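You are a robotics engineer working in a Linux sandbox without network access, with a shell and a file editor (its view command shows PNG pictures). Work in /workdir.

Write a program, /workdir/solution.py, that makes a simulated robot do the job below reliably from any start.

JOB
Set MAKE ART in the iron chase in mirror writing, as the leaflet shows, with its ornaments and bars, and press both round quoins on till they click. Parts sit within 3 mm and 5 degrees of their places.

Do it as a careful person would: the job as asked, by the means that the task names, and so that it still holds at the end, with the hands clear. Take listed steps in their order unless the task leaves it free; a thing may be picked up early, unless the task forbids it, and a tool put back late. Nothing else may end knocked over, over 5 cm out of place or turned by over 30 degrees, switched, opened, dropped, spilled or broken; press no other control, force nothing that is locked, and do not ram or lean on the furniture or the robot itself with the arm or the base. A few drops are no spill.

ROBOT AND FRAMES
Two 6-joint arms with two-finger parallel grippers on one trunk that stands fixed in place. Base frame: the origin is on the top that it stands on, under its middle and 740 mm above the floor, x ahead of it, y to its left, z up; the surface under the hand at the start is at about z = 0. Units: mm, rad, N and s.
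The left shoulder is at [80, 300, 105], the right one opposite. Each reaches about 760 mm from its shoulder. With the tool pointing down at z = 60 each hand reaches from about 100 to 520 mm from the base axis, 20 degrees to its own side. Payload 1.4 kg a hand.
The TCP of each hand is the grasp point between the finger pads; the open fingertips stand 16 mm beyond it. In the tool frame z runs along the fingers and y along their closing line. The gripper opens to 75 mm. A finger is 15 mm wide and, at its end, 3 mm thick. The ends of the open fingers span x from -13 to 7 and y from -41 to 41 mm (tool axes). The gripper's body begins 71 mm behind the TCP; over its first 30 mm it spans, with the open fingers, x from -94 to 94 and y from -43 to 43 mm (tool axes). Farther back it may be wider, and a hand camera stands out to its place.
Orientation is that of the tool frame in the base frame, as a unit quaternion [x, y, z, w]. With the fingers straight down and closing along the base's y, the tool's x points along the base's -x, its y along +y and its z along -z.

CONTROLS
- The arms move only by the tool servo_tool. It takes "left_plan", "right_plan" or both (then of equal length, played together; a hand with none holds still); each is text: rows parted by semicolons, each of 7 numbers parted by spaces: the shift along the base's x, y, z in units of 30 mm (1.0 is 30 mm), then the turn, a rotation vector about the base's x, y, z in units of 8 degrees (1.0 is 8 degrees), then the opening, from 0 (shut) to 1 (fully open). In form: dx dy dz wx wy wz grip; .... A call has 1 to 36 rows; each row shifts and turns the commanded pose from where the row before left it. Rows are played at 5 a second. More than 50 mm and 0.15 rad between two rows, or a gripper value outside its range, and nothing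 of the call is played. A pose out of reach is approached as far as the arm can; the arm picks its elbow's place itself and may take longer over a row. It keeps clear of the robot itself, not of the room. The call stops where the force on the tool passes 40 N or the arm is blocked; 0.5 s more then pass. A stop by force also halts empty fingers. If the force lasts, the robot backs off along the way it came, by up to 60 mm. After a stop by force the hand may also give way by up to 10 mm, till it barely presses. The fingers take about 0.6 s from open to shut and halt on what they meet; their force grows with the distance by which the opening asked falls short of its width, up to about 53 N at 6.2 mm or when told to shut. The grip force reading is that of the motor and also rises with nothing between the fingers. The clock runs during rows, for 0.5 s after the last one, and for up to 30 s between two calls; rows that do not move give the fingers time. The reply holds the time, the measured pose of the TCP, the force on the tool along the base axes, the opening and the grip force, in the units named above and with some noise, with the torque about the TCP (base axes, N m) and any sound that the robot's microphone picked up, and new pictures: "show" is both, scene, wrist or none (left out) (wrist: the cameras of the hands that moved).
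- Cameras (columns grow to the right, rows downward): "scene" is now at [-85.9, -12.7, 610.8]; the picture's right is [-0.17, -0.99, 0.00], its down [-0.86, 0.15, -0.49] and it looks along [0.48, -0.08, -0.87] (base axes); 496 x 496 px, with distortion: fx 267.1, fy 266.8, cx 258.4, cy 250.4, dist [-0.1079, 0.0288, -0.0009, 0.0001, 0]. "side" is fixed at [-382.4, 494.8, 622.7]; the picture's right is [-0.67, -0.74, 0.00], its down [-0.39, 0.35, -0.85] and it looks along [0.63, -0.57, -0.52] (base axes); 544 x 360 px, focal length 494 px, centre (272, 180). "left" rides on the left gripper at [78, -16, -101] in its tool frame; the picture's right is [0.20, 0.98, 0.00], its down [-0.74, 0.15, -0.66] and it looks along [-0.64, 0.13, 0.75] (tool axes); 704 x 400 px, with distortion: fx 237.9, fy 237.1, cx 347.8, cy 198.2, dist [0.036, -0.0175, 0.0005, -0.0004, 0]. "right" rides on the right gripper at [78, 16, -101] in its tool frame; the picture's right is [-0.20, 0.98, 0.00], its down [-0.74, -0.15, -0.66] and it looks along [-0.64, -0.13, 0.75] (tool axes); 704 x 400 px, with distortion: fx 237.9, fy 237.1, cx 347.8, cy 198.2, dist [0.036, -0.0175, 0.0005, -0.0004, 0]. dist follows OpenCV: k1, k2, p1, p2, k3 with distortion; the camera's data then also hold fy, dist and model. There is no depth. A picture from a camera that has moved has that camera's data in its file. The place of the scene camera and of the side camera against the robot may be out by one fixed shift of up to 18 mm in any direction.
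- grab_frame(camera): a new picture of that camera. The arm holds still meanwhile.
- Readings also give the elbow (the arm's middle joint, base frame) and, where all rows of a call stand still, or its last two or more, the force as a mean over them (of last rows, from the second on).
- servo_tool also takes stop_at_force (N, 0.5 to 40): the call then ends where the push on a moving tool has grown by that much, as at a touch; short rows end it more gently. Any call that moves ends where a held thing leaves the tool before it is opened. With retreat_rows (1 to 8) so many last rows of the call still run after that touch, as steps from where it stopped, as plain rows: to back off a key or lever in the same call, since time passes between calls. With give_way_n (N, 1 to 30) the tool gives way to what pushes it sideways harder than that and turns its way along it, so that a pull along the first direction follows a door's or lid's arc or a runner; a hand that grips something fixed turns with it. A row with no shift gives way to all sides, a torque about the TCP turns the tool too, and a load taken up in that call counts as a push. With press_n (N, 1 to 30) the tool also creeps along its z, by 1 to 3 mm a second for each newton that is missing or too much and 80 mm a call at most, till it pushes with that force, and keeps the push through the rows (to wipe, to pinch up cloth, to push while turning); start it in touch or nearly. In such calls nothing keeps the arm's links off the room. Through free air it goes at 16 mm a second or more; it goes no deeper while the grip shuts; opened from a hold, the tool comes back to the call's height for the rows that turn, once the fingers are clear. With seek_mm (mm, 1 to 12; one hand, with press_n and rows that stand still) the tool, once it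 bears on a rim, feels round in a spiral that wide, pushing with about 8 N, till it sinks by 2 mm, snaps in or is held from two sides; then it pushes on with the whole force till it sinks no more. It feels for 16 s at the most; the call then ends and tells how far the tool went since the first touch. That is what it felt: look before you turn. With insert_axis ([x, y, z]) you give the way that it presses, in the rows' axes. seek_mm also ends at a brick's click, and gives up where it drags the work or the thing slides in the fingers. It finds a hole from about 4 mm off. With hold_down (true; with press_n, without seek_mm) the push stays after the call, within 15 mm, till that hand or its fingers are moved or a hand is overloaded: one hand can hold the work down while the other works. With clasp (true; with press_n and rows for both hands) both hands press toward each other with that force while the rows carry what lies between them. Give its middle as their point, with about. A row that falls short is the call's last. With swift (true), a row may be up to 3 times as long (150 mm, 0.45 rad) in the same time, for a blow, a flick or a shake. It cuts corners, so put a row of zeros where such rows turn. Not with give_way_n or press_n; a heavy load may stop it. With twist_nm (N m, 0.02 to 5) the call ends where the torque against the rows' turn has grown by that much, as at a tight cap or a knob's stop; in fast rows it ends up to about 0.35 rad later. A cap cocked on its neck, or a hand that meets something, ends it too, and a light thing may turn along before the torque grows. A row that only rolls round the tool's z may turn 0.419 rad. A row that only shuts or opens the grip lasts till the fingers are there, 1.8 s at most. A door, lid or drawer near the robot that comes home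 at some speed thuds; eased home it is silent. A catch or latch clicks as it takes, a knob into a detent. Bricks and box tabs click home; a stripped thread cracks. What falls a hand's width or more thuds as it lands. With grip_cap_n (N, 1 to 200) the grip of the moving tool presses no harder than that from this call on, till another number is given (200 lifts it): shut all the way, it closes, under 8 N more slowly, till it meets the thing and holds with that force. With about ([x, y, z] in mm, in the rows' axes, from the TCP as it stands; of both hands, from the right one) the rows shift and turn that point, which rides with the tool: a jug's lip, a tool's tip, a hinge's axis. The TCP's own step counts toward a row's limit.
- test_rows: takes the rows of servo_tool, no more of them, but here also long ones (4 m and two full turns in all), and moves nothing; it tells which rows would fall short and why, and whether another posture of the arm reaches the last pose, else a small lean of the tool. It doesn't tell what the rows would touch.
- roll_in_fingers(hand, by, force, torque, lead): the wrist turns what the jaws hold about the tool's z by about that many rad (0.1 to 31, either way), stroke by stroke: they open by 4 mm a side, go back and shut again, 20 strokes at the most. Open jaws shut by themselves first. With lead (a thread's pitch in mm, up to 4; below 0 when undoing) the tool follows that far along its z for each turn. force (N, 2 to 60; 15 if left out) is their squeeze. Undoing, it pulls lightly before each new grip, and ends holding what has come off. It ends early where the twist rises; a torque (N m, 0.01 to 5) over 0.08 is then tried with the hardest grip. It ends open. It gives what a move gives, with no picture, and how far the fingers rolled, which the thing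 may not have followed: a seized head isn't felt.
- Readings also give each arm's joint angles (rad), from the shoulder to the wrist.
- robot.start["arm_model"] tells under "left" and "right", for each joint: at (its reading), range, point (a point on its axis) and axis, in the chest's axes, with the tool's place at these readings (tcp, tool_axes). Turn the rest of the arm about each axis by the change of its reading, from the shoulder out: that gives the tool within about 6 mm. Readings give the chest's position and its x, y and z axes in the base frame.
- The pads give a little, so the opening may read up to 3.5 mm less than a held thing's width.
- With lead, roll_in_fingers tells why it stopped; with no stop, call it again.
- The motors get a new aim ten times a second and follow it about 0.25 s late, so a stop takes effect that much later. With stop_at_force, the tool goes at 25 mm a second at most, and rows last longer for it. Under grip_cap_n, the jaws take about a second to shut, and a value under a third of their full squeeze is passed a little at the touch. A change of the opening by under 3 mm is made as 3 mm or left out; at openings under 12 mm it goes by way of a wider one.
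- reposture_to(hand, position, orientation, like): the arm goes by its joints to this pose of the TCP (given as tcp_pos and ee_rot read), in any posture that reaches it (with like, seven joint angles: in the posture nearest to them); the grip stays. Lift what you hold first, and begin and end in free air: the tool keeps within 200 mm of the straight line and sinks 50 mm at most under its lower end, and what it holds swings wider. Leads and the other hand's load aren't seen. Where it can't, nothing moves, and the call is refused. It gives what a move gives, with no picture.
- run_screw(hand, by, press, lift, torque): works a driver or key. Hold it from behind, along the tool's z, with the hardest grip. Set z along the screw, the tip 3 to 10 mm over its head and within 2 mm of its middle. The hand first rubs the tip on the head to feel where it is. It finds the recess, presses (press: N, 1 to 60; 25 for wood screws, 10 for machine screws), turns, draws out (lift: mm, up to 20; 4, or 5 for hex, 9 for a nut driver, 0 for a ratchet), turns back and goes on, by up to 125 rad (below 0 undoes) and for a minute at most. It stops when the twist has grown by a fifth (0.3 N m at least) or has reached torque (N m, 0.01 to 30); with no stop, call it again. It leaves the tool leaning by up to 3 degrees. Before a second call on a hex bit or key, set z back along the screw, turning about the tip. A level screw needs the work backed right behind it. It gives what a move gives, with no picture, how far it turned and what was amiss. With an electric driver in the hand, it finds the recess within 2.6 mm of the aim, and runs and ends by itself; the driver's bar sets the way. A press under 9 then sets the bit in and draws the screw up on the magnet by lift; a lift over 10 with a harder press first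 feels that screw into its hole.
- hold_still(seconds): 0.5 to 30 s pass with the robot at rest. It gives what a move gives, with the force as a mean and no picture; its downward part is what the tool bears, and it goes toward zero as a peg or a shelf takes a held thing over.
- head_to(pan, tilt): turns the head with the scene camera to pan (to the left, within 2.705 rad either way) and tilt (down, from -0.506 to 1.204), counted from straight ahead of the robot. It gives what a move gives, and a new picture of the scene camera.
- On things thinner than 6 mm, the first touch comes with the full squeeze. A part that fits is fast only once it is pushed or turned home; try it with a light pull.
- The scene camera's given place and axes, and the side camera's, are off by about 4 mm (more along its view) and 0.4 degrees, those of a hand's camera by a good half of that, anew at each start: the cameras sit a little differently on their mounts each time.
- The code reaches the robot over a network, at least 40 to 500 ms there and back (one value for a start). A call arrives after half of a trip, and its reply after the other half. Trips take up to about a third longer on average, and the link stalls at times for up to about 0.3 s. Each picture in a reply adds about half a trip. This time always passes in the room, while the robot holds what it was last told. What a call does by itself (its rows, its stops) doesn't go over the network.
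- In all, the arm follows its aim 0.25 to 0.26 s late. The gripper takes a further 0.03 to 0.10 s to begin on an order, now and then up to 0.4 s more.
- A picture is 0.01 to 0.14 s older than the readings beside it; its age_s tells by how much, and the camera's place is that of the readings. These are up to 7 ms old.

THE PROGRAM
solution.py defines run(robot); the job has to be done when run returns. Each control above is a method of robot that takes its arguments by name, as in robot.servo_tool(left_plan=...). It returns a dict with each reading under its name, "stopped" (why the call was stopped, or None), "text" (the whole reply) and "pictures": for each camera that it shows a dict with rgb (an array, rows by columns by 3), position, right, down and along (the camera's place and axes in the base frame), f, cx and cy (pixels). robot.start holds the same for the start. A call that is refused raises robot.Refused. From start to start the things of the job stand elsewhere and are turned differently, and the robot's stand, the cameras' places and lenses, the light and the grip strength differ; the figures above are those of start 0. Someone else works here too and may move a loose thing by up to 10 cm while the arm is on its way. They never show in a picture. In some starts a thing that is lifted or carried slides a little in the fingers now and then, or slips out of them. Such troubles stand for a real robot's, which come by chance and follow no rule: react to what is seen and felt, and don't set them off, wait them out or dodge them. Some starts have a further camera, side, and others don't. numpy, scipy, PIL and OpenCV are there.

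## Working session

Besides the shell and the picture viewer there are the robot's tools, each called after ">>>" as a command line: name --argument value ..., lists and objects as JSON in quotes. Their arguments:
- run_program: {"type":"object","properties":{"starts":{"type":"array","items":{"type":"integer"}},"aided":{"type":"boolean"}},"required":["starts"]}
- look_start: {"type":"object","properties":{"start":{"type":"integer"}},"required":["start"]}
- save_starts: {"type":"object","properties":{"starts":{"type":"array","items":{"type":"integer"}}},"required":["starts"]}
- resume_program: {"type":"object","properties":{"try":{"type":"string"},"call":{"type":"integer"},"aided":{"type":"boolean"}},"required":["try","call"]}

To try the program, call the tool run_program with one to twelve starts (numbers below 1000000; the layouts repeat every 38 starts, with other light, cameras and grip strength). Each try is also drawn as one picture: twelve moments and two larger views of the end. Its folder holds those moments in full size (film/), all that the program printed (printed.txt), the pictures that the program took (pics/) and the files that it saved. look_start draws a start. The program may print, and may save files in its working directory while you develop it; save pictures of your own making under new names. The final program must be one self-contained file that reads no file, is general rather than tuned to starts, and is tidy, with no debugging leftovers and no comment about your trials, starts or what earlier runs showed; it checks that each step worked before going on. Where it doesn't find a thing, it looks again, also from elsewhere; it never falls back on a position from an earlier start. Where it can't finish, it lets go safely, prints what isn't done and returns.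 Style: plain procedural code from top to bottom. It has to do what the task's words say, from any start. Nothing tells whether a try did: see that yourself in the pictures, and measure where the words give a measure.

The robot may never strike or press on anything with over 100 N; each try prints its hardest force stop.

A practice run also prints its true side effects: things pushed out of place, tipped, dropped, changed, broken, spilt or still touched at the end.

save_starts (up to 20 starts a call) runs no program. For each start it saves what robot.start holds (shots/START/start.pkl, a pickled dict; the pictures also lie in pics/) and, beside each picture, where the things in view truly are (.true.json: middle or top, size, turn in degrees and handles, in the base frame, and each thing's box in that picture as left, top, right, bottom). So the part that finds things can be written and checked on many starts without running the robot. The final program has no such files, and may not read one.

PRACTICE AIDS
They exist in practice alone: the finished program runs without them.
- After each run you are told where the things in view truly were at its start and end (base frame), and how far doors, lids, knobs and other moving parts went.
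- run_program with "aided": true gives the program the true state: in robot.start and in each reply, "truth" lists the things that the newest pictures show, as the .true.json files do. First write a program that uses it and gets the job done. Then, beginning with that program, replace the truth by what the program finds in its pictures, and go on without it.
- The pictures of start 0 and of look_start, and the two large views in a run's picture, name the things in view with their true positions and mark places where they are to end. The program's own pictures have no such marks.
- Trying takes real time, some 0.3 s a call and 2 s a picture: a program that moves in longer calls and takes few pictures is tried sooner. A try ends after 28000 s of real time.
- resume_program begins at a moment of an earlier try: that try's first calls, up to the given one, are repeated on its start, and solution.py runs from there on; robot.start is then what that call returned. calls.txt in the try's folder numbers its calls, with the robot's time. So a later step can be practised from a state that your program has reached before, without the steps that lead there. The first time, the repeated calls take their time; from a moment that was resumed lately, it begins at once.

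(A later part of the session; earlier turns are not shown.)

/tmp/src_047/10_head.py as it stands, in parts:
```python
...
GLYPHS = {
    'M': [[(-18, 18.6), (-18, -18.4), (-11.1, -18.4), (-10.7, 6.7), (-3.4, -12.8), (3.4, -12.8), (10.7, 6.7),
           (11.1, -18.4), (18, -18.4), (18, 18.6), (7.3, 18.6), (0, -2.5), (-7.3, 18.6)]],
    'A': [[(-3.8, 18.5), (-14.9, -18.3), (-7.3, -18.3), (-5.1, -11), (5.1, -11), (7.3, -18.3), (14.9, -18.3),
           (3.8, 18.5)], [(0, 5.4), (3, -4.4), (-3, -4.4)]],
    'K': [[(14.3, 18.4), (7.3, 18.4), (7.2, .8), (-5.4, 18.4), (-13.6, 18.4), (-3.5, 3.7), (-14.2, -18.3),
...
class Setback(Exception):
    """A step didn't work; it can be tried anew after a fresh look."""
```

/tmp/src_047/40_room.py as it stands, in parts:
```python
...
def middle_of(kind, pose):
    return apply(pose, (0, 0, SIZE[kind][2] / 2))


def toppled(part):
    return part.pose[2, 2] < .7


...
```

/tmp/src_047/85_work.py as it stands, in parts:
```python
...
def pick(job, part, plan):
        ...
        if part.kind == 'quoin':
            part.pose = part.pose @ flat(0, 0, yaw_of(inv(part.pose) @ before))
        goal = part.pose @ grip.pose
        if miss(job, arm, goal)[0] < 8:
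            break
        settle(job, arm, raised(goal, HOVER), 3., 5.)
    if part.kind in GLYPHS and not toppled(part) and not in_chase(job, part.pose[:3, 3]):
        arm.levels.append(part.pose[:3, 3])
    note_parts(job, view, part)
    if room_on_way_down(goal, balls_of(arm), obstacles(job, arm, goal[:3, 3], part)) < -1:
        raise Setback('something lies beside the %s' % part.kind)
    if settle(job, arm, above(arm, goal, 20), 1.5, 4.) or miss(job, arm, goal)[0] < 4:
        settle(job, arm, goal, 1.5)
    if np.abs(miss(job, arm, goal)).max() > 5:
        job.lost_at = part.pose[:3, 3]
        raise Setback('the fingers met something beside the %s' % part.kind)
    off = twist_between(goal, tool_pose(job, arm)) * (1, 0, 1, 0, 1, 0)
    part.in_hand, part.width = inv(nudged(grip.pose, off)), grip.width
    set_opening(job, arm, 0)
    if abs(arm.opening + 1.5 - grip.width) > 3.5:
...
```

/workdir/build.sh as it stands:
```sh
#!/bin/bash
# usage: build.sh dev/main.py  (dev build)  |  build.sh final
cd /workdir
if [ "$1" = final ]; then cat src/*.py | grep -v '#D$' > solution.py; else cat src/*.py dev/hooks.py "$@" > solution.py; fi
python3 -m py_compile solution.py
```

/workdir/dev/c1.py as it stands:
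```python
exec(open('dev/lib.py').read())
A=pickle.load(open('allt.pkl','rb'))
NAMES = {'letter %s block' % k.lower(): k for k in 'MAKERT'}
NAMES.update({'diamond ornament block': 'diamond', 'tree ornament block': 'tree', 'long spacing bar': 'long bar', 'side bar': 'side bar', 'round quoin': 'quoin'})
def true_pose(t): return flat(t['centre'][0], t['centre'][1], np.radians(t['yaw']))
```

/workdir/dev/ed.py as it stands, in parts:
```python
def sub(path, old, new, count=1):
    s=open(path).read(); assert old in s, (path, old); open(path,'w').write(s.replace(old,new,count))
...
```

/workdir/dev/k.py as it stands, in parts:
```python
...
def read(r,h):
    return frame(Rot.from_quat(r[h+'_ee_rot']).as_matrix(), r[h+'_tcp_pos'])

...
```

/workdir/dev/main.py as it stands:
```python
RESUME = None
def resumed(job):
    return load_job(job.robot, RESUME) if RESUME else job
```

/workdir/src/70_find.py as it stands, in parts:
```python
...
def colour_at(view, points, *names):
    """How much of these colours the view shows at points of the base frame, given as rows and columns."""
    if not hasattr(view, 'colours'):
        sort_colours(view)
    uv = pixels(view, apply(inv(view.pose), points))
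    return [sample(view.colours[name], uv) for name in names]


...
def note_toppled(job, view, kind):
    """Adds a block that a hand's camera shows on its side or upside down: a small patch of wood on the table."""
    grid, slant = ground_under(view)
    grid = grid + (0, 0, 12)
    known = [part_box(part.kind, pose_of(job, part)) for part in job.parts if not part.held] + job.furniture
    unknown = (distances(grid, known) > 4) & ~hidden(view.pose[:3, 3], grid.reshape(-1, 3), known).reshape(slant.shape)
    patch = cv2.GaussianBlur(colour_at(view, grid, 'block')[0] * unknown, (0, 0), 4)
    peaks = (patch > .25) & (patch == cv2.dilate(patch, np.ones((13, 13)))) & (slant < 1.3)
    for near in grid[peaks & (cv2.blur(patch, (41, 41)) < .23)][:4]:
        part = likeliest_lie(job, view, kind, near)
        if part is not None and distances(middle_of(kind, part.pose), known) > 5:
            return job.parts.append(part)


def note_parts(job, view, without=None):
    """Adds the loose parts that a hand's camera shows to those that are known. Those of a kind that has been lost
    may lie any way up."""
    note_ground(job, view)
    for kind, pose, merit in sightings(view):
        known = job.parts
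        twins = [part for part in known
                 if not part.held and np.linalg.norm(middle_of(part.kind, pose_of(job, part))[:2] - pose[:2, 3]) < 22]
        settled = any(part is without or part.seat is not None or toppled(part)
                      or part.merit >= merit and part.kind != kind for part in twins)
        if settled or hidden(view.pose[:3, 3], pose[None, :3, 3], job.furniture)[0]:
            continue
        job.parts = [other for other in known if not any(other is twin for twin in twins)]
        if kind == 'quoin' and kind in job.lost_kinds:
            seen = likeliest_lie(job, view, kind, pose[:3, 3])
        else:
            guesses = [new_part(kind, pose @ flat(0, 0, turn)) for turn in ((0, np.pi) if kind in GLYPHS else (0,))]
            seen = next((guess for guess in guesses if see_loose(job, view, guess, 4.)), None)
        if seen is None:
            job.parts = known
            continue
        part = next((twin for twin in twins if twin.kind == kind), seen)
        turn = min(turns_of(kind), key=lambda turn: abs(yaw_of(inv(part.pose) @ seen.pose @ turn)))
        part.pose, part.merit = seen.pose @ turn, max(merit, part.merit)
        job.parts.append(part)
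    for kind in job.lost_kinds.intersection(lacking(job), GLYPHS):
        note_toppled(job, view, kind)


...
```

```bash
cd /workdir; cat > dev/w3.py <<'EOF'
exec(open('/workdir/dev/c1.py').read())
files=sorted(glob.glob('runs/04[2-6]_*/top_*.pkl'))[int(sys.argv[1])::2]
ph=up=n=0
rng=np.random.default_rng(0)
for f in files:
    kind,pose,view,jv,truth=pickle.load(open(f,'rb'))
    job=Record(**jv); job.lost_kinds=set(rng.choice(list(GLYPHS),2,replace=False).tolist())
    if hasattr(view,'colours'): del view.colours
    job.parts=[]
    note_parts(job,view)
    for p in job.parts:
        if p.kind not in GLYPHS: continue
        m=middle_of(p.kind,p.pose)
        t=min(truth,key=lambda t:np.linalg.norm(t['centre'][:2]-m[:2]))
        d=np.linalg.norm(t['centre'][:2]-m[:2])
        n+=1
        if toppled(p) and (t['tilt']<20 or d>30): ph+=1; print(f,'phantom toppled',p.kind,'on',t['name'],t['tilt'],'d %.0f'%d,'slant %.2f'%(np.linalg.norm(view.pose[:2,3]-m[:2])/view.pose[2,3]),flush=True)
        elif toppled(p) and NAMES.get(t['name'])!=p.kind: print(f,'other toppled',p.kind,'on',t['name'],flush=True)
        if not toppled(p) and t['tilt']>20 and d<30: up+=1; print(f,'upright',p.kind,p.merit,'on',t['name'],t['tilt'],flush=True)
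print(len(files),n,'phantom',ph,'false upright',up)
EOF
(python3 dev/w3.py 0 > /tmp/u7a.txt &  python3 dev/w3.py 1 > /tmp/u7b.txt; wait); cat /tmp/u7a.txt /tmp/u7b.txt | cut -c1-150
```

```text
runs/044_start11/top_053.pkl other toppled T on diamond ornament block
runs/044_start11/top_061.pkl other toppled tree on diamond ornament block
runs/044_start16/top_059.pkl other toppled K on diamond ornament block
runs/044_start16/top_085.pkl other toppled A on letter r block
runs/044_start3/top_105.pkl other toppled tree on letter t block
runs/044_start30/top_027.pkl phantom toppled tree on letter k block 0 d 2 slant 0.64
runs/044_start30/top_064.pkl phantom toppled R on letter k block 0 d 2 slant 0.67
runs/044_start30/top_066.pkl other toppled T on diamond ornament block
runs/044_start30/top_071.pkl phantom toppled diamond on letter k block 0 d 2 slant 0.28
runs/046_start11/top_076.pkl other toppled A on letter r block
runs/046_start22/top_057.pkl other toppled R on tree ornament block
runs/046_start22/top_087.pkl other toppled A on letter e block
runs/046_start22/top_093.pkl other toppled diamond on letter e block
runs/046_start22/top_095.pkl other toppled R on letter e block
runs/046_start26/top_027.pkl phantom toppled R on letter m block 0 d 21 slant 0.78
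runs/046_start26/top_033.pkl phantom toppled K on letter a block 0 d 11 slant 0.18
runs/046_start26/top_061.pkl other toppled R on tree ornament block
runs/046_start26/top_068.pkl other toppled diamond on tree ornament block
runs/046_start3/top_049.pkl other toppled T on tree ornament block
runs/046_start3/top_051.pkl other toppled diamond on tree ornament block
runs/046_start3/top_061.pkl other toppled A on letter m block
runs/046_start35/top_027.pkl phantom toppled diamond on tree ornament block 0 d 6 slant 0.71
runs/046_start35/top_058.pkl other toppled diamond on tree ornament block
runs/046_start35/top_070.pkl other toppled K on letter a block
runs/046_start35/top_070.pkl phantom toppled diamond on letter t block 0 d 8 slant 0.11
runs/046_start35/top_072.pkl phantom toppled K on letter k block 0 d 10 slant 0.95
runs/046_start4/top_062.pkl other toppled R on tree ornament block
runs/046_start4/top_075.pkl other toppled E on letter t block
runs/046_start4/top_082.pkl other toppled M on letter t block
77 168 phantom 8 false upright 0
runs/044_start11/top_054.pkl other toppled tree on diamond ornament block
runs/044_start11/top_062.pkl other toppled T on diamond ornament block
runs/044_start16/top_077.pkl other toppled K on letter r block
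runs/044_start3/top_106.pkl other toppled K on letter t block
runs/044_start30/top_050.pkl phantom toppled diamond on letter t block 0 d 9 slant 0.20
runs/046_start11/top_075.pkl other toppled K on letter r block
runs/046_start22/top_046.pkl phantom toppled tree on letter k block 0 d 15 slant 0.84
runs/046_start22/top_086.pkl other toppled K on letter e block
runs/046_start22/top_088.pkl other toppled A on letter e block
runs/046_start22/top_094.pkl other toppled diamond on letter e block
runs/046_start26/top_067.pkl phantom toppled R on letter a block 0 d 6 slant 0.68
runs/046_start26/top_069.pkl phantom toppled E on letter a block 0 d 3 slant 0.10
runs/046_start26/top_069.pkl other toppled diamond on tree ornament block
runs/046_start3/top_060.pkl other toppled tree on letter m block
runs/046_start3/top_060.pkl phantom toppled diamond on letter t block 0 d 17 slant 0.94
runs/046_start35/top_036.pkl phantom toppled M on diamond ornament block 0 d 15 slant 1.12
runs/046_start35/top_049.pkl phantom toppled tree on diamond ornament block 0 d 4 slant 1.09
runs/046_start35/top_057.pkl other toppled A on tree ornament block
runs/046_start35/top_059.pkl other toppled diamond on tree ornament block
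runs/046_start35/top_071.pkl other toppled K on letter a block
runs/046_start35/top_071.pkl phantom toppled diamond on letter a block 0 d 12 slant 0.53
runs/046_start4/top_074.pkl other toppled A on letter t block
runs/046_start4/top_076.pkl other toppled M on letter t block
runs/046_start4/top_081.pkl other toppled K on letter t block
76 155 phantom 8 false upright 0
```

```bash
cd /workdir; python3 - <<'EOF'
exec(open('dev/ed.py').read())
f='src/70_find.py'
sub(f,'''    """Adds a block that a hand's camera shows on its side or upside down: a small patch of wood on the table."""''','''    """Adds a block that a hand's camera shows on its side or upside down: a small patch of wood in full view."""''')
sub(f,'''    patch = cv2.GaussianBlur(colour_at(view, grid, 'block')[0] * unknown, (0, 0), 4)
''','''    wood, seen = colour_at(view, grid, 'block', 'seen')
    patch = cv2.GaussianBlur(wood * unknown, (0, 0), 4)
''')
sub(f,"    for near in grid[peaks & (cv2.blur(patch, (41, 41)) < .23)][:4]:","    for near in grid[peaks & (cv2.blur(patch, (41, 41)) < .23) & (cv2.blur(seen, (19, 19)) > .93)][:4]:")
sub(f,'''        settled = any(part is without or part.seat is not None or toppled(part)
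                      or part.merit >= merit and part.kind != kind for part in twins)
''','''        # A glyph that is read from above outweighs the guess that a block has toppled there.
        rivals = [part for part in twins if not (toppled(part) and {kind, part.kind} <= set(GLYPHS))]
        settled = any(part is without or part.seat is not None or toppled(part)
                      or part.merit >= merit and part.kind != kind for part in rivals)
''')
sub(f,"        part = next((twin for twin in twins if twin.kind == kind), seen)","        part = next((rival for rival in rivals if rival.kind == kind), seen)")
f='src/85_work.py'
sub(f,'''    note_parts(job, view, part)
    if room_on''','''    note_parts(job, view, part)
    if not any(other is part for other in job.parts):
        raise Setback('the %s was misread' % part.kind)
    if room_on''')
EOF
(python3 dev/w3.py 0 > /tmp/u7a.txt &  python3 dev/w3.py 1 > /tmp/u7b.txt; wait); cat /tmp/u7a.txt /tmp/u7b.txt | grep -v "other toppled" | cut -c1-150
(python3 dev/u7.py 0 > /tmp/u7a.txt &  python3 dev/u7.py 1 > /tmp/u7b.txt; wait); cat /tmp/u7a.txt /tmp/u7b.txt | grep -v "quoin"
```

```text
77 162 phantom 0 false upright 0
runs/046_start22/top_046.pkl phantom toppled tree on letter k block 0 d 15 slant 0.84
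76 148 phantom 1 false upright 0
runs/044_start16/top_078.pkl ['MISS R 0'] 3.2s
77 ok 89 bad 2 miss 5
runs/044_start16/top_079.pkl ['MISS R 0'] 2.0s
runs/046_start3/top_050.pkl ['tree up -1.0 true tilt 90 d 8 slant 1.02'] 6.2s
76 ok 83 bad 2 miss 4
```

```bash
cd /workdir; grep -n "misread" src/*; ./build.sh final; awk 'length>120' solution.py; wc solution.py; grep -n "trace\|pickle\|open(\|DEV\|truth\|Spy\|resumed" solution.py; python3 -m pyflakes solution.py 2>/dev/null; rm -rf /tmp/src_048; cp -r src /tmp/src_048; cp solution.py /tmp/solution_048.py; (python3 dev/fake.py full 0 17 2>&1 | tail -5)
```

```text
src/85_work.py:46:        raise Setback('the %s was misread' % part.kind)
  2148  14450 105829 solution.py
0 rest 0.6 rest -0.6 least (np.float64(118.6), 2, 'right') cal 5 cal 5 M:r2 A:r1 K:l1 E:l0 long:r0 diam:l2 A:l2 R:r10> R:r0 T:l1 tree:l0 long:r2 side:r1 quoi:r0 quoi:r0 least (np.float64(26.4), 66, 'left') calls 394 tests 127 47s
17 rest 0.6 rest -0.6 least (np.float64(230.1), 1, 'left') cal 5 cal 5 M:r0 A:r0 K:r0 E:r0 long:r0 diam:r0 A:r1 R:r0 T:r0 tree:r0 long:r4 side:r3 quoi:r0 quoi:r1 least (np.float64(47.3), 361, 'right') calls 379 tests 74 41s
```

>>> run_program --starts '[2018,2025,2036,2037,2038,2039,2040,2041,2042,2043,2044,2045]'

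```text
start 2018: the program ran to its end; ended at 1420 s after 810 calls; force stops 0; side effects: none; picture: runs/048_start2018/film.png
truly, at the start (base frame, mm): iron chase middle [364.0, 12.0, 8.0], turned 146.0 degrees; letter m block middle [558.0, 315.0, 12.0], turned 114.0 degrees; letter a block middle [421.0, 445.0, 12.0], turned -90.0 degrees; letter k block middle [388.0, 205.0, 12.0], turned -35.0 degrees; letter e block middle [293.0, 225.0, 12.0], turned -112.0 degrees; diamond ornament block middle [384.0, 300.0, 12.0], turned -10.0 degrees; letter a block middle [596.0, 248.0, 12.0], turned -116.0 degrees; letter r block middle [259.0, 384.0, 12.0], turned -63.0 degrees; letter t block middle [640.0, 437.0, 12.0], turned 144.0 degrees; tree ornament block middle [531.0, 445.0, 12.0], turned -114.0 degrees; long spacing bar middle [99.0, -52.0, 7.0], turned -120.0 degrees; long spacing bar middle [175.0, -78.0, 7.0], turned 34.0 degrees; side bar middle [234.0, 152.0, 7.0], turned -57.0 degrees; round quoin middle [191.0, 80.0, 10.0], turned -66.0 degrees; round quoin middle [197.0, -221.0, 10.0], turned 65.0 degrees; leaflet middle [484.0, -220.0, 133.0], turned -134.0 degrees
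truly, at the end (base frame, mm): iron chase middle [364.0, 12.0, 8.0], turned 146.0 degrees; letter m block middle [280.0, 10.0, 17.0], turned 146.0 degrees; letter a block middle [310.0, -11.0, 17.0], turned 146.0 degrees; letter k block middle [338.0, -29.0, 17.0], turned 146.0 degrees; letter e block middle [364.0, -47.0, 17.0], turned 146.0 degrees; diamond ornament block middle [303.0, 62.0, 17.0], turned 146.0 degrees; letter a block middle [325.0, 47.0, 17.0], turned 146.0 degrees; letter r block middle [352.0, 29.0, 17.0], turned 146.0 degrees; letter t block middle [378.0, 11.0, 17.0], turned 146.0 degrees; tree ornament block middle [399.0, -3.0, 17.0], turned 146.0 degrees; long spacing bar middle [335.0, 6.0, 12.0], turned -34.0 degrees; long spacing bar middle [367.0, 53.0, 12.0], turned 147.0 degrees; side bar middle [401.0, -31.0, 12.0], turned -125.0 degrees; round quoin middle [379.0, 70.0, 15.0], turned -27.0 degrees; round quoin middle [419.0, -42.0, 15.0], turned 88.0 degrees; leaflet middle [484.0, -220.0, 133.0], turned -134.0 degrees
Trying again: the side bar slipped out of the fingers
The form is set and both quoins have clicked.

start 2025: the program ran to its end; ended at 1433 s after 771 calls; force stops 0; side effects: none; picture: runs/048_start2025/film.png
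truly, at the start (base frame, mm): iron chase middle [320.0, 36.0, 8.0], turned -135.0 degrees; letter m block middle [348.0, 232.0, 12.0], turned 28.0 degrees; letter a block middle [485.0, 282.0, 12.0], turned 43.0 degrees; letter k block middle [519.0, 227.0, 12.0], turned -11.0 degrees; letter e block middle [553.0, 164.0, 12.0], turned 64.0 degrees; diamond ornament block middle [401.0, 183.0, 12.0], turned 2.0 degrees; letter a block middle [501.0, 377.0, 12.0], turned 65.0 degrees; letter r block middle [258.0, 203.0, 12.0], turned -121.0 degrees; letter t block middle [669.0, 292.0, 12.0], turned 103.0 degrees; tree ornament block middle [615.0, 122.0, 12.0], turned 56.0 degrees; long spacing bar middle [57.0, -75.0, 7.0], turned -112.0 degrees; long spacing bar middle [141.0, -150.0, 7.0], turned -110.0 degrees; side bar middle [221.0, -318.0, 7.0], turned -28.0 degrees; round quoin middle [223.0, -241.0, 10.0], turned 120.0 degrees; round quoin middle [351.0, -104.0, 10.0], turned 33.0 degrees; leaflet middle [525.0, -139.0, 133.0], turned -129.0 degrees
truly, at the end (base frame, mm): iron chase middle [321.0, 36.0, 8.0], turned -135.0 degrees; letter m block middle [307.0, -47.0, 17.0], turned -135.0 degrees; letter a block middle [279.0, 4.0, 17.0], turned -135.0 degrees; letter k block middle [357.0, 3.0, 17.0], turned -135.0 degrees; letter e block middle [378.0, 25.0, 17.0], turned -135.0 degrees; diamond ornament block middle [260.0, -15.0, 17.0], turned -135.0 degrees; letter a block middle [333.0, -21.0, 17.0], turned -135.0 degrees; letter r block middle [302.0, 28.0, 17.0], turned -135.0 degrees; letter t block middle [324.0, 50.0, 17.0], turned -135.0 degrees; tree ornament block middle [341.0, 67.0, 17.0], turned -135.0 degrees; long spacing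 bar middle [281.0, 46.0, 12.0], turned -135.0 degrees; long spacing bar middle [321.0, 7.0, 12.0], turned 45.0 degrees; side bar middle [369.0, 65.0, 12.0], turned -45.0 degrees; round quoin middle [266.0, 62.0, 15.0], turned -14.0 degrees; round quoin middle [384.0, 80.0, 15.0], turned 124.0 degrees; leaflet middle [525.0, -139.0, 133.0], turned -129.0 degrees
Trying again: something lies beside the long bar
The form is set and both quoins have clicked.

start 2036: the program ran to its end; ended at 1219 s after 710 calls; force stops 0; side effects: none; picture: runs/048_start2036/film.png
truly, at the start (base frame, mm): iron chase middle [310.0, -39.0, 8.0], turned -100.0 degrees; letter m block middle [382.0, 131.0, 12.0], turned 169.0 degrees; letter a block middle [141.0, 129.0, 12.0], turned 44.0 degrees; letter k block middle [448.0, -11.0, 12.0], turned -5.0 degrees; letter e block middle [124.0, 14.0, 12.0], turned 116.0 degrees; diamond ornament block middle [349.0, 250.0, 12.0], turned -101.0 degrees; letter a block middle [600.0, 177.0, 12.0], turned 147.0 degrees; letter r block middle [306.0, 397.0, 12.0], turned -128.0 degrees; letter t block middle [453.0, 71.0, 12.0], turned -97.0 degrees; tree ornament block middle [471.0, 368.0, 12.0], turned -160.0 degrees; long spacing bar middle [204.0, -186.0, 7.0], turned 1.0 degrees; long spacing bar middle [375.0, -227.0, 7.0], turned -180.0 degrees; side bar middle [332.0, -371.0, 7.0], turned 154.0 degrees; round quoin middle [490.0, -72.0, 10.0], turned -19.0 degrees; round quoin middle [501.0, -165.0, 10.0], turned 3.0 degrees; ink tin middle [699.0, 320.0, 28.0], turned 0.0 degrees
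truly, at the end (base frame, mm): iron chase middle [310.0, -39.0, 8.0], turned -100.0 degrees; letter m block middle [346.0, -115.0, 17.0], turned -100.0 degrees; letter a block middle [353.0, -79.0, 17.0], turned -100.0 degrees; letter k block middle [358.0, -46.0, 17.0], turned -100.0 degrees; letter e block middle [364.0, -15.0, 17.0], turned -100.0 degrees; diamond ornament block middle [289.0, -115.0, 17.0], turned 80.0 degrees; letter a block middle [294.0, -89.0, 17.0], turned -100.0 degrees; letter r block middle [299.0, -57.0, 17.0], turned -100.0 degrees; letter t block middle [305.0, -26.0, 17.0], turned -100.0 degrees; tree ornament block middle [309.0, -2.0, 17.0], turned -100.0 degrees; long spacing bar middle [272.0, -53.0, 12.0], turned 80.0 degrees; long spacing bar middle [327.0, -63.0, 12.0], turned -100.0 degrees; side bar middle [334.0, 12.0, 12.0], turned 170.0 degrees; round quoin middle [250.0, -49.0, 15.0], turned -76.0 degrees; round quoin middle [337.0, 33.0, 15.0], turned 66.0 degrees
The form is set and both quoins have clicked.

start 2037: the program ran to its end; ended at 1412 s after 747 calls; force stops 0; side effects: none; picture: runs/048_start2037/film.png
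truly, at the start (base frame, mm): iron chase middle [329.0, -153.0, 8.0], turned -87.0 degrees; letter m block middle [257.0, 10.0, 12.0], turned -38.0 degrees; letter a block middle [493.0, 42.0, 12.0], turned 39.0 degrees; letter k block middle [155.0, -23.0, 12.0], turned -27.0 degrees; letter e block middle [385.0, 27.0, 12.0], turned 121.0 degrees; diamond ornament block middle [267.0, 98.0, 12.0], turned 138.0 degrees; letter a block middle [305.0, 183.0, 12.0], turned -95.0 degrees; letter r block middle [105.0, 94.0, 12.0], turned 151.0 degrees; letter t block middle [437.0, 267.0, 12.0], turned -81.0 degrees; tree ornament block middle [453.0, 116.0, 12.0], turned 58.0 degrees; long spacing bar middle [175.0, -368.0, 7.0], turned -73.0 degrees; long spacing bar middle [416.0, -466.0, 7.0], turned 28.0 degrees; side bar middle [361.0, -333.0, 7.0], turned -29.0 degrees; round quoin middle [201.0, -184.0, 10.0], turned -94.0 degrees; round quoin middle [497.0, -134.0, 10.0], turned -10.0 degrees; leaflet middle [641.0, -242.0, 133.0], turned -94.0 degrees
truly, at the end (base frame, mm): iron chase middle [329.0, -153.0, 8.0], turned -87.0 degrees; letter m block middle [381.0, -220.0, 17.0], turned -87.0 degrees; letter a block middle [325.0, -206.0, 17.0], turned -87.0 degrees; letter k block middle [378.0, -149.0, 17.0], turned -87.0 degrees; letter e block middle [377.0, -118.0, 17.0], turned -87.0 degrees; diamond ornament block middle [326.0, -233.0, 17.0], turned 93.0 degrees; letter a block middle [380.0, -183.0, 17.0], turned -87.0 degrees; letter r block middle [323.0, -173.0, 17.0], turned -87.0 degrees; letter t block middle [322.0, -142.0, 17.0], turned -87.0 degrees; tree ornament block middle [320.0, -117.0, 17.0], turned -87.0 degrees; long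 spacing bar middle [295.0, -175.0, 12.0], turned 93.0 degrees; long spacing bar middle [351.0, -173.0, 12.0], turned 93.0 degrees; side bar middle [341.0, -98.0, 12.0], turned 2.0 degrees; round quoin middle [340.0, -77.0, 15.0], turned -160.0 degrees; round quoin middle [274.0, -176.0, 15.0], turned -35.0 degrees; leaflet middle [641.0, -242.0, 133.0], turned -94.0 degrees
Trying again: lost sight of the E
The form is set and both quoins have clicked.

start 2038: the program ran to its end; ended at 1418 s after 873 calls; force stops 0; side effects: none; picture: runs/048_start2038/film.png
truly, at the start (base frame, mm): iron chase middle [295.0, -111.0, 8.0], turned -99.0 degrees; letter m block middle [472.0, 214.0, 12.0], turned -161.0 degrees; letter a block middle [466.0, -81.0, 12.0], turned 2.0 degrees; letter k block middle [108.0, 140.0, 12.0], turned -1.0 degrees; letter e block middle [386.0, 55.0, 12.0], turned 110.0 degrees; diamond ornament block middle [206.0, 235.0, 12.0], turned -113.0 degrees; letter a block middle [223.0, 134.0, 12.0], turned -118.0 degrees; letter r block middle [471.0, 133.0, 12.0], turned 105.0 degrees; letter t block middle [95.0, -140.0, 12.0], turned 137.0 degrees; tree ornament block middle [272.0, 45.0, 12.0], turned 94.0 degrees; long spacing bar middle [170.0, -311.0, 7.0], turned -106.0 degrees; long spacing bar middle [457.0, -269.0, 7.0], turned -81.0 degrees; side bar middle [333.0, -418.0, 7.0], turned 29.0 degrees; round quoin middle [455.0, -459.0, 10.0], turned 113.0 degrees; round quoin middle [294.0, -323.0, 10.0], turned 75.0 degrees; ink tin middle [684.0, 320.0, 28.0], turned 0.0 degrees
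truly, at the end (base frame, mm): iron chase middle [295.0, -111.0, 8.0], turned -99.0 degrees; letter m block middle [332.0, -187.0, 17.0], turned -99.0 degrees; letter a block middle [280.0, -161.0, 17.0], turned -99.0 degrees; letter k block middle [344.0, -117.0, 17.0], turned -99.0 degrees; letter e block middle [348.0, -87.0, 17.0], turned -99.0 degrees; diamond ornament block middle [275.0, -188.0, 17.0], turned -99.0 degrees; letter a block middle [338.0, -150.0, 17.0], turned -99.0 degrees; letter r block middle [285.0, -129.0, 17.0], turned -99.0 degrees; letter t block middle [290.0, -98.0, 17.0], turned -99.0 degrees; tree ornament block middle [294.0, -74.0, 17.0], turned -99.0 degrees; long spacing bar middle [257.0, -125.0, 12.0], turned -99.0 degrees; long spacing bar middle [312.0, -135.0, 12.0], turned -99.0 degrees; side bar middle [318.0, -59.0, 12.0], turned -10.0 degrees; round quoin middle [236.0, -122.0, 15.0], turned 24.0 degrees; round quoin middle [321.0, -39.0, 15.0], turned 179.0 degrees
Trying again: lost sight of the K
The form is set and both quoins have clicked.

start 2039: the program ran to its end; ended at 1507 s after 756 calls; force stops 0; side effects: none; picture: runs/048_start2039/film.png
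truly, at the start (base frame, mm): iron chase middle [299.0, 10.0, 8.0], turned -90.0 degrees; letter m block middle [169.0, 238.0, 12.0], turned -165.0 degrees; letter a block middle [280.0, 416.0, 12.0], turned -43.0 degrees; letter k block middle [281.0, 252.0, 12.0], turned 156.0 degrees; letter e block middle [162.0, 86.0, 12.0], turned 92.0 degrees; diamond ornament block middle [260.0, 346.0, 12.0], turned 12.0 degrees; letter a block middle [378.0, 176.0, 12.0], turned -42.0 degrees; letter r block middle [408.0, 298.0, 12.0], turned 100.0 degrees; letter t block middle [189.0, 423.0, 12.0], turned -142.0 degrees; tree ornament block middle [451.0, 20.0, 12.0], turned -99.0 degrees; long spacing bar middle [162.0, -175.0, 7.0], turned 130.0 degrees; long spacing bar middle [269.0, -219.0, 7.0], turned -89.0 degrees; side bar middle [328.0, -272.0, 7.0], turned -57.0 degrees; round quoin middle [404.0, -194.0, 10.0], turned 105.0 degrees; round quoin middle [479.0, -273.0, 10.0], turned -129.0 degrees; ink tin middle [649.0, 370.0, 28.0], turned 0.0 degrees
truly, at the end (base frame, mm): iron chase middle [299.0, 10.0, 8.0], turned -90.0 degrees; letter m block middle [348.0, -59.0, 17.0], turned -90.0 degrees; letter a block middle [348.0, -22.0, 17.0], turned -90.0 degrees; letter k block middle [348.0, 12.0, 17.0], turned -90.0 degrees; letter e block middle [348.0, 42.0, 17.0], turned -90.0 degrees; diamond ornament block middle [292.0, -69.0, 17.0], turned -90.0 degrees; letter a block middle [292.0, -42.0, 17.0], turned -90.0 degrees; letter r block middle [292.0, -9.0, 17.0], turned -90.0 degrees; letter t block middle [292.0, 22.0, 17.0], turned -90.0 degrees; tree ornament block middle [292.0, 46.0, 17.0], turned -90.0 degrees; long spacing bar middle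 [320.0, -11.0, 12.0], turned 90.0 degrees; long spacing bar middle [264.0, -10.0, 12.0], turned -90.0 degrees; side bar middle [313.0, 65.0, 12.0], turned -1.0 degrees; round quoin middle [313.0, 85.0, 15.0], turned 92.0 degrees; round quoin middle [242.0, -10.0, 15.0], turned -38.0 degrees; ink tin middle [634.0, 470.0, 28.0], turned 0.0 degrees
Trying again: lost sight of the E
The form is set and both quoins have clicked.

start 2040: the program ran to its end; ended at 1264 s after 760 calls; force stops 0; side effects: none; picture: runs/048_start2040/film.png
truly, at the start (base frame, mm): iron chase middle [349.0, -40.0, 8.0], turned -90.0 degrees; letter m block middle [486.0, -157.0, 12.0], turned -140.0 degrees; letter a block middle [372.0, 306.0, 12.0], turned -52.0 degrees; letter k block middle [249.0, 183.0, 12.0], turned -101.0 degrees; letter e block middle [312.0, 400.0, 12.0], turned -143.0 degrees; diamond ornament block middle [111.0, 172.0, 12.0], turned 179.0 degrees; letter a block middle [405.0, 206.0, 12.0], turned -80.0 degrees; letter r block middle [247.0, 98.0, 12.0], turned 83.0 degrees; letter t block middle [147.0, -13.0, 12.0], turned -4.0 degrees; tree ornament block middle [500.0, 313.0, 12.0], turned 11.0 degrees; long spacing bar middle [337.0, -426.0, 7.0], turned -18.0 degrees; long spacing bar middle [163.0, -82.0, 7.0], turned 161.0 degrees; side bar middle [287.0, -275.0, 7.0], turned 122.0 degrees; round quoin middle [495.0, -284.0, 10.0], turned -58.0 degrees; round quoin middle [270.0, -183.0, 10.0], turned 55.0 degrees; ink tin middle [699.0, 320.0, 28.0], turned 0.0 degrees
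truly, at the end (base frame, mm): iron chase middle [349.0, -40.0, 8.0], turned -90.0 degrees; letter m block middle [398.0, -109.0, 17.0], turned -90.0 degrees; letter a block middle [398.0, -72.0, 17.0], turned -90.0 degrees; letter k block middle [398.0, -38.0, 17.0], turned -90.0 degrees; letter e block middle [398.0, -8.0, 17.0], turned -90.0 degrees; diamond ornament block middle [342.0, -119.0, 17.0], turned 90.0 degrees; letter a block middle [342.0, -92.0, 17.0], turned -90.0 degrees; letter r block middle [342.0, -59.0, 17.0], turned -90.0 degrees; letter t block middle [342.0, -28.0, 17.0], turned -90.0 degrees; tree ornament block middle [342.0, -3.0, 17.0], turned -90.0 degrees; long spacing bar middle [370.0, -61.0, 12.0], turned 90.0 degrees; long spacing bar middle [314.0, -61.0, 12.0], turned 90.0 degrees; side bar middle [363.0, 14.0, 12.0], turned 180.0 degrees; round quoin middle [292.0, -60.0, 15.0], turned -154.0 degrees; round quoin middle [363.0, 35.0, 15.0], turned 22.0 degrees
Trying again: the side bar slipped out of the fingers
The form is set and both quoins have clicked.

start 2041: the program ran to its end; ended at 1490 s after 902 calls; force stops 0; side effects: none; picture: runs/048_start2041/film.png
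truly, at the start (base frame, mm): iron chase middle [267.0, -120.0, 8.0], turned -3.0 degrees; letter m block middle [386.0, 74.0, 12.0], turned -106.0 degrees; letter a block middle [475.0, -55.0, 12.0], turned 44.0 degrees; letter k block middle [370.0, 204.0, 12.0], turned 147.0 degrees; letter e block middle [464.0, 253.0, 12.0], turned -163.0 degrees; diamond ornament block middle [101.0, 68.0, 12.0], turned 20.0 degrees; letter a block middle [303.0, 125.0, 12.0], turned -58.0 degrees; letter r block middle [117.0, -50.0, 12.0], turned -134.0 degrees; letter t block middle [507.0, 176.0, 12.0], turned -15.0 degrees; tree ornament block middle [180.0, 71.0, 12.0], turned -90.0 degrees; long spacing bar middle [223.0, -419.0, 7.0], turned 104.0 degrees; long spacing bar middle [322.0, -367.0, 7.0], turned -117.0 degrees; side bar middle [403.0, -275.0, 7.0], turned 5.0 degrees; round quoin middle [224.0, -265.0, 10.0], turned -17.0 degrees; round quoin middle [467.0, -419.0, 10.0], turned 154.0 degrees; ink tin middle [684.0, 320.0, 28.0], turned 0.0 degrees
truly, at the end (base frame, mm): iron chase middle [268.0, -120.0, 8.0], turned -3.0 degrees; letter m block middle [339.0, -75.0, 17.0], turned -3.0 degrees; letter a block middle [319.0, -130.0, 17.0], turned -3.0 degrees; letter k block middle [269.0, -71.0, 17.0], turned -3.0 degrees; letter e block middle [238.0, -69.0, 17.0], turned -3.0 degrees; diamond ornament block middle [346.0, -131.0, 17.0], turned -3.0 degrees; letter a block middle [302.0, -73.0, 17.0], turned -3.0 degrees; letter r block middle [286.0, -128.0, 17.0], turned -3.0 degrees; letter t block middle [255.0, -126.0, 17.0], turned -3.0 degrees; tree ornament block middle [231.0, -125.0, 17.0], turned -3.0 degrees; long spacing bar middle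 [286.0, -156.0, 12.0], turned 177.0 degrees; long spacing bar middle [289.0, -100.0, 12.0], turned 177.0 degrees; side bar middle [214.0, -102.0, 12.0], turned 86.0 degrees; round quoin middle [285.0, -177.0, 15.0], turned -25.0 degrees; round quoin middle [193.0, -102.0, 15.0], turned 67.0 degrees
Trying again: lost sight of the quoin
The form is set and both quoins have clicked.

start 2042: the program ran to its end; ended at 1655 s after 986 calls; force stops 0; side effects: none; picture: runs/048_start2042/film.png
truly, at the start (base frame, mm): iron chase middle [346.0, 14.0, 8.0], turned -175.0 degrees; letter m block middle [489.0, 280.0, 12.0], turned 74.0 degrees; letter a block middle [147.0, 292.0, 12.0], turned 124.0 degrees; letter k block middle [335.0, -123.0, 12.0], turned -143.0 degrees; letter e block middle [396.0, 205.0, 12.0], turned -20.0 degrees; diamond ornament block middle [79.0, 29.0, 12.0], turned -7.0 degrees; letter a block middle [293.0, 259.0, 12.0], turned -15.0 degrees; letter r block middle [184.0, 96.0, 12.0], turned -7.0 degrees; letter t block middle [342.0, 405.0, 12.0], turned -1.0 degrees; tree ornament block middle [294.0, 184.0, 12.0], turned 0.0 degrees; long spacing bar middle [167.0, -161.0, 7.0], turned -96.0 degrees; long spacing bar middle [408.0, -402.0, 7.0], turned 3.0 degrees; side bar middle [509.0, -247.0, 7.0], turned 147.0 degrees; round quoin middle [419.0, -207.0, 10.0], turned -177.0 degrees; round quoin middle [490.0, -33.0, 10.0], turned 126.0 degrees; ink tin middle [699.0, 320.0, 28.0], turned 0.0 degrees
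truly, at the end (base frame, mm): iron chase middle [346.0, 14.0, 8.0], turned -175.0 degrees; letter m block middle [282.0, -41.0, 17.0], turned -175.0 degrees; letter a block middle [293.0, 16.0, 17.0], turned -175.0 degrees; letter k block middle [352.0, -35.0, 17.0], turned -175.0 degrees; letter e block middle [383.0, -32.0, 17.0], turned -175.0 degrees; diamond ornament block middle [267.0, 14.0, 17.0], turned 5.0 degrees; letter a block middle [319.0, -38.0, 17.0], turned -175.0 degrees; letter r block middle [326.0, 19.0, 17.0], turned -175.0 degrees; letter t block middle [357.0, 22.0, 17.0], turned -175.0 degrees; tree ornament block middle [382.0, 24.0, 17.0], turned -175.0 degrees; long spacing bar middle [327.0, -9.0, 12.0], turned -175.0 degrees; long spacing bar middle [324.0, 59.0, 12.0], turned 3.0 degrees; side bar middle [403.0, 4.0, 12.0], turned -87.0 degrees; round quoin middle [422.0, 6.0, 15.0], turned 143.0 degrees; round quoin middle [301.0, 161.0, 10.0], turned 128.0 degrees
Trying again: the quoin does not go onto its pin
Trying again: the quoin was laid aside and has to be read anew
Trying again: found no way to take the quoin
Trying again: found no way to take the quoin
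Trying again: found no way to take the quoin
Trying again: found no way to take the quoin
Trying again: found no way to take the quoin
Trying again: found no way to take the quoin
Trying again: found no way to take the quoin
Trying again: found no way to take the quoin
Trying again: found no way to take the quoin
Trying again: found no way to take the quoin
Trying again: found no way to take the quoin
Trying again: found no way to take the quoin
Trying again: found no way to take the quoin
Trying again: found no way to take the quoin
Trying again: found no way to take the quoin
Trying again: found no way to take the quoin
Trying again: found no way to take the quoin
Trying again: found no way to take the quoin
Trying again: found no way to take the quoin
Trying again: found no way to take the quoin
Trying again: found no way to take the quoin
Trying again: found no way to take the quoin
Trying again: found no way to take the quoin
Stopped: too many setbacks
Not done: the quoin of place 14

start 2043: the program ran to its end; ended at 1388 s after 813 calls; force stops 0; side effects: none; picture: runs/048_start2043/film.png
truly, at the start (base frame, mm): iron chase middle [305.0, -94.0, 8.0], turned -90.0 degrees; letter m block middle [79.0, -126.0, 12.0], turned -57.0 degrees; letter a block middle [372.0, 67.0, 12.0], turned 160.0 degrees; letter k block middle [129.0, -42.0, 12.0], turned -70.0 degrees; letter e block middle [153.0, 311.0, 12.0], turned -16.0 degrees; diamond ornament block middle [257.0, 78.0, 12.0], turned 173.0 degrees; letter a block middle [368.0, 184.0, 12.0], turned -75.0 degrees; letter r block middle [133.0, 168.0, 12.0], turned -86.0 degrees; letter t block middle [318.0, 325.0, 12.0], turned 75.0 degrees; tree ornament block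 middle [294.0, 221.0, 12.0], turned -31.0 degrees; long spacing bar middle [405.0, -225.0, 7.0], turned 5.0 degrees; long spacing bar middle [173.0, -339.0, 7.0], turned -76.0 degrees; side bar middle [362.0, -291.0, 7.0], turned -152.0 degrees; round quoin middle [163.0, -176.0, 10.0], turned -60.0 degrees; round quoin middle [310.0, -449.0, 10.0], turned 150.0 degrees; ink tin middle [634.0, 370.0, 28.0], turned 0.0 degrees
truly, at the end (base frame, mm): iron chase middle [306.0, -94.0, 8.0], turned -90.0 degrees; letter m block middle [354.0, -163.0, 17.0], turned -90.0 degrees; letter a block middle [354.0, -126.0, 17.0], turned -90.0 degrees; letter k block middle [354.0, -92.0, 17.0], turned -90.0 degrees; letter e block middle [354.0, -62.0, 17.0], turned -90.0 degrees; diamond ornament block middle [298.0, -173.0, 17.0], turned 90.0 degrees; letter a block middle [298.0, -146.0, 17.0], turned -90.0 degrees; letter r block middle [298.0, -113.0, 17.0], turned -90.0 degrees; letter t block middle [298.0, -82.0, 17.0], turned -90.0 degrees; tree ornament block middle [298.0, -57.0, 17.0], turned -90.0 degrees; long spacing bar middle [326.0, -115.0, 12.0], turned 90.0 degrees; long spacing bar middle [270.0, -115.0, 12.0], turned 90.0 degrees; side bar middle [320.0, -39.0, 12.0], turned 179.0 degrees; round quoin middle [319.0, -19.0, 15.0], turned 10.0 degrees; round quoin middle [249.0, -115.0, 15.0], turned -137.0 degrees; ink tin middle [634.0, 370.0, 28.0], turned 0.0 degrees
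The form is set and both quoins have clicked.

start 2044: the program ran to its end; ended at 1311 s after 739 calls; force stops 0; side effects: none; picture: runs/048_start2044/film.png
truly, at the start (base frame, mm): iron chase middle [367.0, 66.0, 8.0], turned -91.0 degrees; letter m block middle [346.0, 521.0, 12.0], turned 154.0 degrees; letter a block middle [147.0, 399.0, 12.0], turned -105.0 degrees; letter k block middle [193.0, 28.0, 12.0], turned -65.0 degrees; letter e block middle [487.0, 501.0, 12.0], turned 63.0 degrees; diamond ornament block middle [216.0, 123.0, 12.0], turned 169.0 degrees; letter a block middle [362.0, 336.0, 12.0], turned 102.0 degrees; letter r block middle [493.0, -17.0, 12.0], turned 131.0 degrees; letter t block middle [225.0, 203.0, 12.0], turned 27.0 degrees; tree ornament block middle [455.0, 311.0, 12.0], turned -141.0 degrees; long spacing bar middle [447.0, -105.0, 7.0], turned -26.0 degrees; long spacing bar middle [249.0, -95.0, 7.0], turned 94.0 degrees; side bar middle [407.0, -284.0, 7.0], turned 41.0 degrees; round quoin middle [345.0, -140.0, 10.0], turned -78.0 degrees; round quoin middle [422.0, -193.0, 10.0], turned 48.0 degrees; ink tin middle [699.0, 420.0, 28.0], turned 0.0 degrees
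truly, at the end (base frame, mm): iron chase middle [367.0, 66.0, 8.0], turned -91.0 degrees; letter m block middle [415.0, -3.0, 17.0], turned -91.0 degrees; letter a block middle [359.0, 14.0, 17.0], turned -91.0 degrees; letter k block middle [416.0, 67.0, 17.0], turned -91.0 degrees; letter e block middle [416.0, 98.0, 17.0], turned -91.0 degrees; diamond ornament block middle [359.0, -13.0, 17.0], turned -91.0 degrees; letter a block middle [415.0, 34.0, 17.0], turned -91.0 degrees; letter r block middle [359.0, 47.0, 17.0], turned -91.0 degrees; letter t block middle [360.0, 78.0, 17.0], turned -91.0 degrees; tree ornament block middle [360.0, 103.0, 17.0], turned -91.0 degrees; long spacing bar middle [331.0, 46.0, 12.0], turned 89.0 degrees; long spacing bar middle [387.0, 45.0, 12.0], turned 89.0 degrees; side bar middle [382.0, 120.0, 12.0], turned -2.0 degrees; round quoin middle [381.0, 141.0, 15.0], turned -117.0 degrees; round quoin middle [310.0, 46.0, 15.0], turned 71.0 degrees
Trying again: lost sight of the quoin
The form is set and both quoins have clicked.

start 2045: the program ran to its end; ended at 1445 s after 761 calls; force stops 0; side effects: none; picture: runs/048_start2045/film.png
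truly, at the start (base frame, mm): iron chase middle [377.0, -141.0, 8.0], turned 88.0 degrees; letter m block middle [182.0, 8.0, 12.0], turned -131.0 degrees; letter a block middle [212.0, 118.0, 12.0], turned -128.0 degrees; letter k block middle [487.0, 89.0, 12.0], turned -117.0 degrees; letter e block middle [249.0, 48.0, 12.0], turned -9.0 degrees; diamond ornament block middle [421.0, 74.0, 12.0], turned -176.0 degrees; letter a block middle [366.0, 211.0, 12.0], turned 113.0 degrees; letter r block middle [450.0, 178.0, 12.0], turned -43.0 degrees; letter t block middle [198.0, -167.0, 12.0], turned -171.0 degrees; tree ornament block middle [400.0, 273.0, 12.0], turned 86.0 degrees; long spacing bar middle [317.0, -348.0, 7.0], turned -166.0 degrees; long spacing bar middle [274.0, -466.0, 7.0], turned -12.0 degrees; side bar middle [466.0, -358.0, 7.0], turned -171.0 degrees; round quoin middle [258.0, -151.0, 10.0], turned -173.0 degrees; round quoin middle [508.0, -293.0, 10.0], turned 164.0 degrees; ink tin middle [684.0, 320.0, 28.0], turned 0.0 degrees
truly, at the end (base frame, mm): iron chase middle [377.0, -140.0, 8.0], turned 88.0 degrees; letter m block middle [330.0, -70.0, 17.0], turned 88.0 degrees; letter a block middle [329.0, -107.0, 17.0], turned 88.0 degrees; letter k block middle [328.0, -141.0, 17.0], turned 88.0 degrees; letter e block middle [327.0, -172.0, 17.0], turned 88.0 degrees; diamond ornament block middle [386.0, -62.0, 17.0], turned -92.0 degrees; letter a block middle [385.0, -88.0, 17.0], turned 88.0 degrees; letter r block middle [384.0, -121.0, 17.0], turned 88.0 degrees; letter t block middle [383.0, -153.0, 17.0], turned 88.0 degrees; tree ornament block middle [382.0, -178.0, 17.0], turned 88.0 degrees; long spacing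 bar middle [412.0, -121.0, 12.0], turned -92.0 degrees; long spacing bar middle [356.0, -119.0, 12.0], turned 88.0 degrees; side bar middle [360.0, -194.0, 12.0], turned 178.0 degrees; round quoin middle [360.0, -216.0, 15.0], turned -167.0 degrees; round quoin middle [434.0, -122.0, 15.0], turned 169.0 degrees
Trying again: lost sight of the diamond
The form is set and both quoins have clicked.
```

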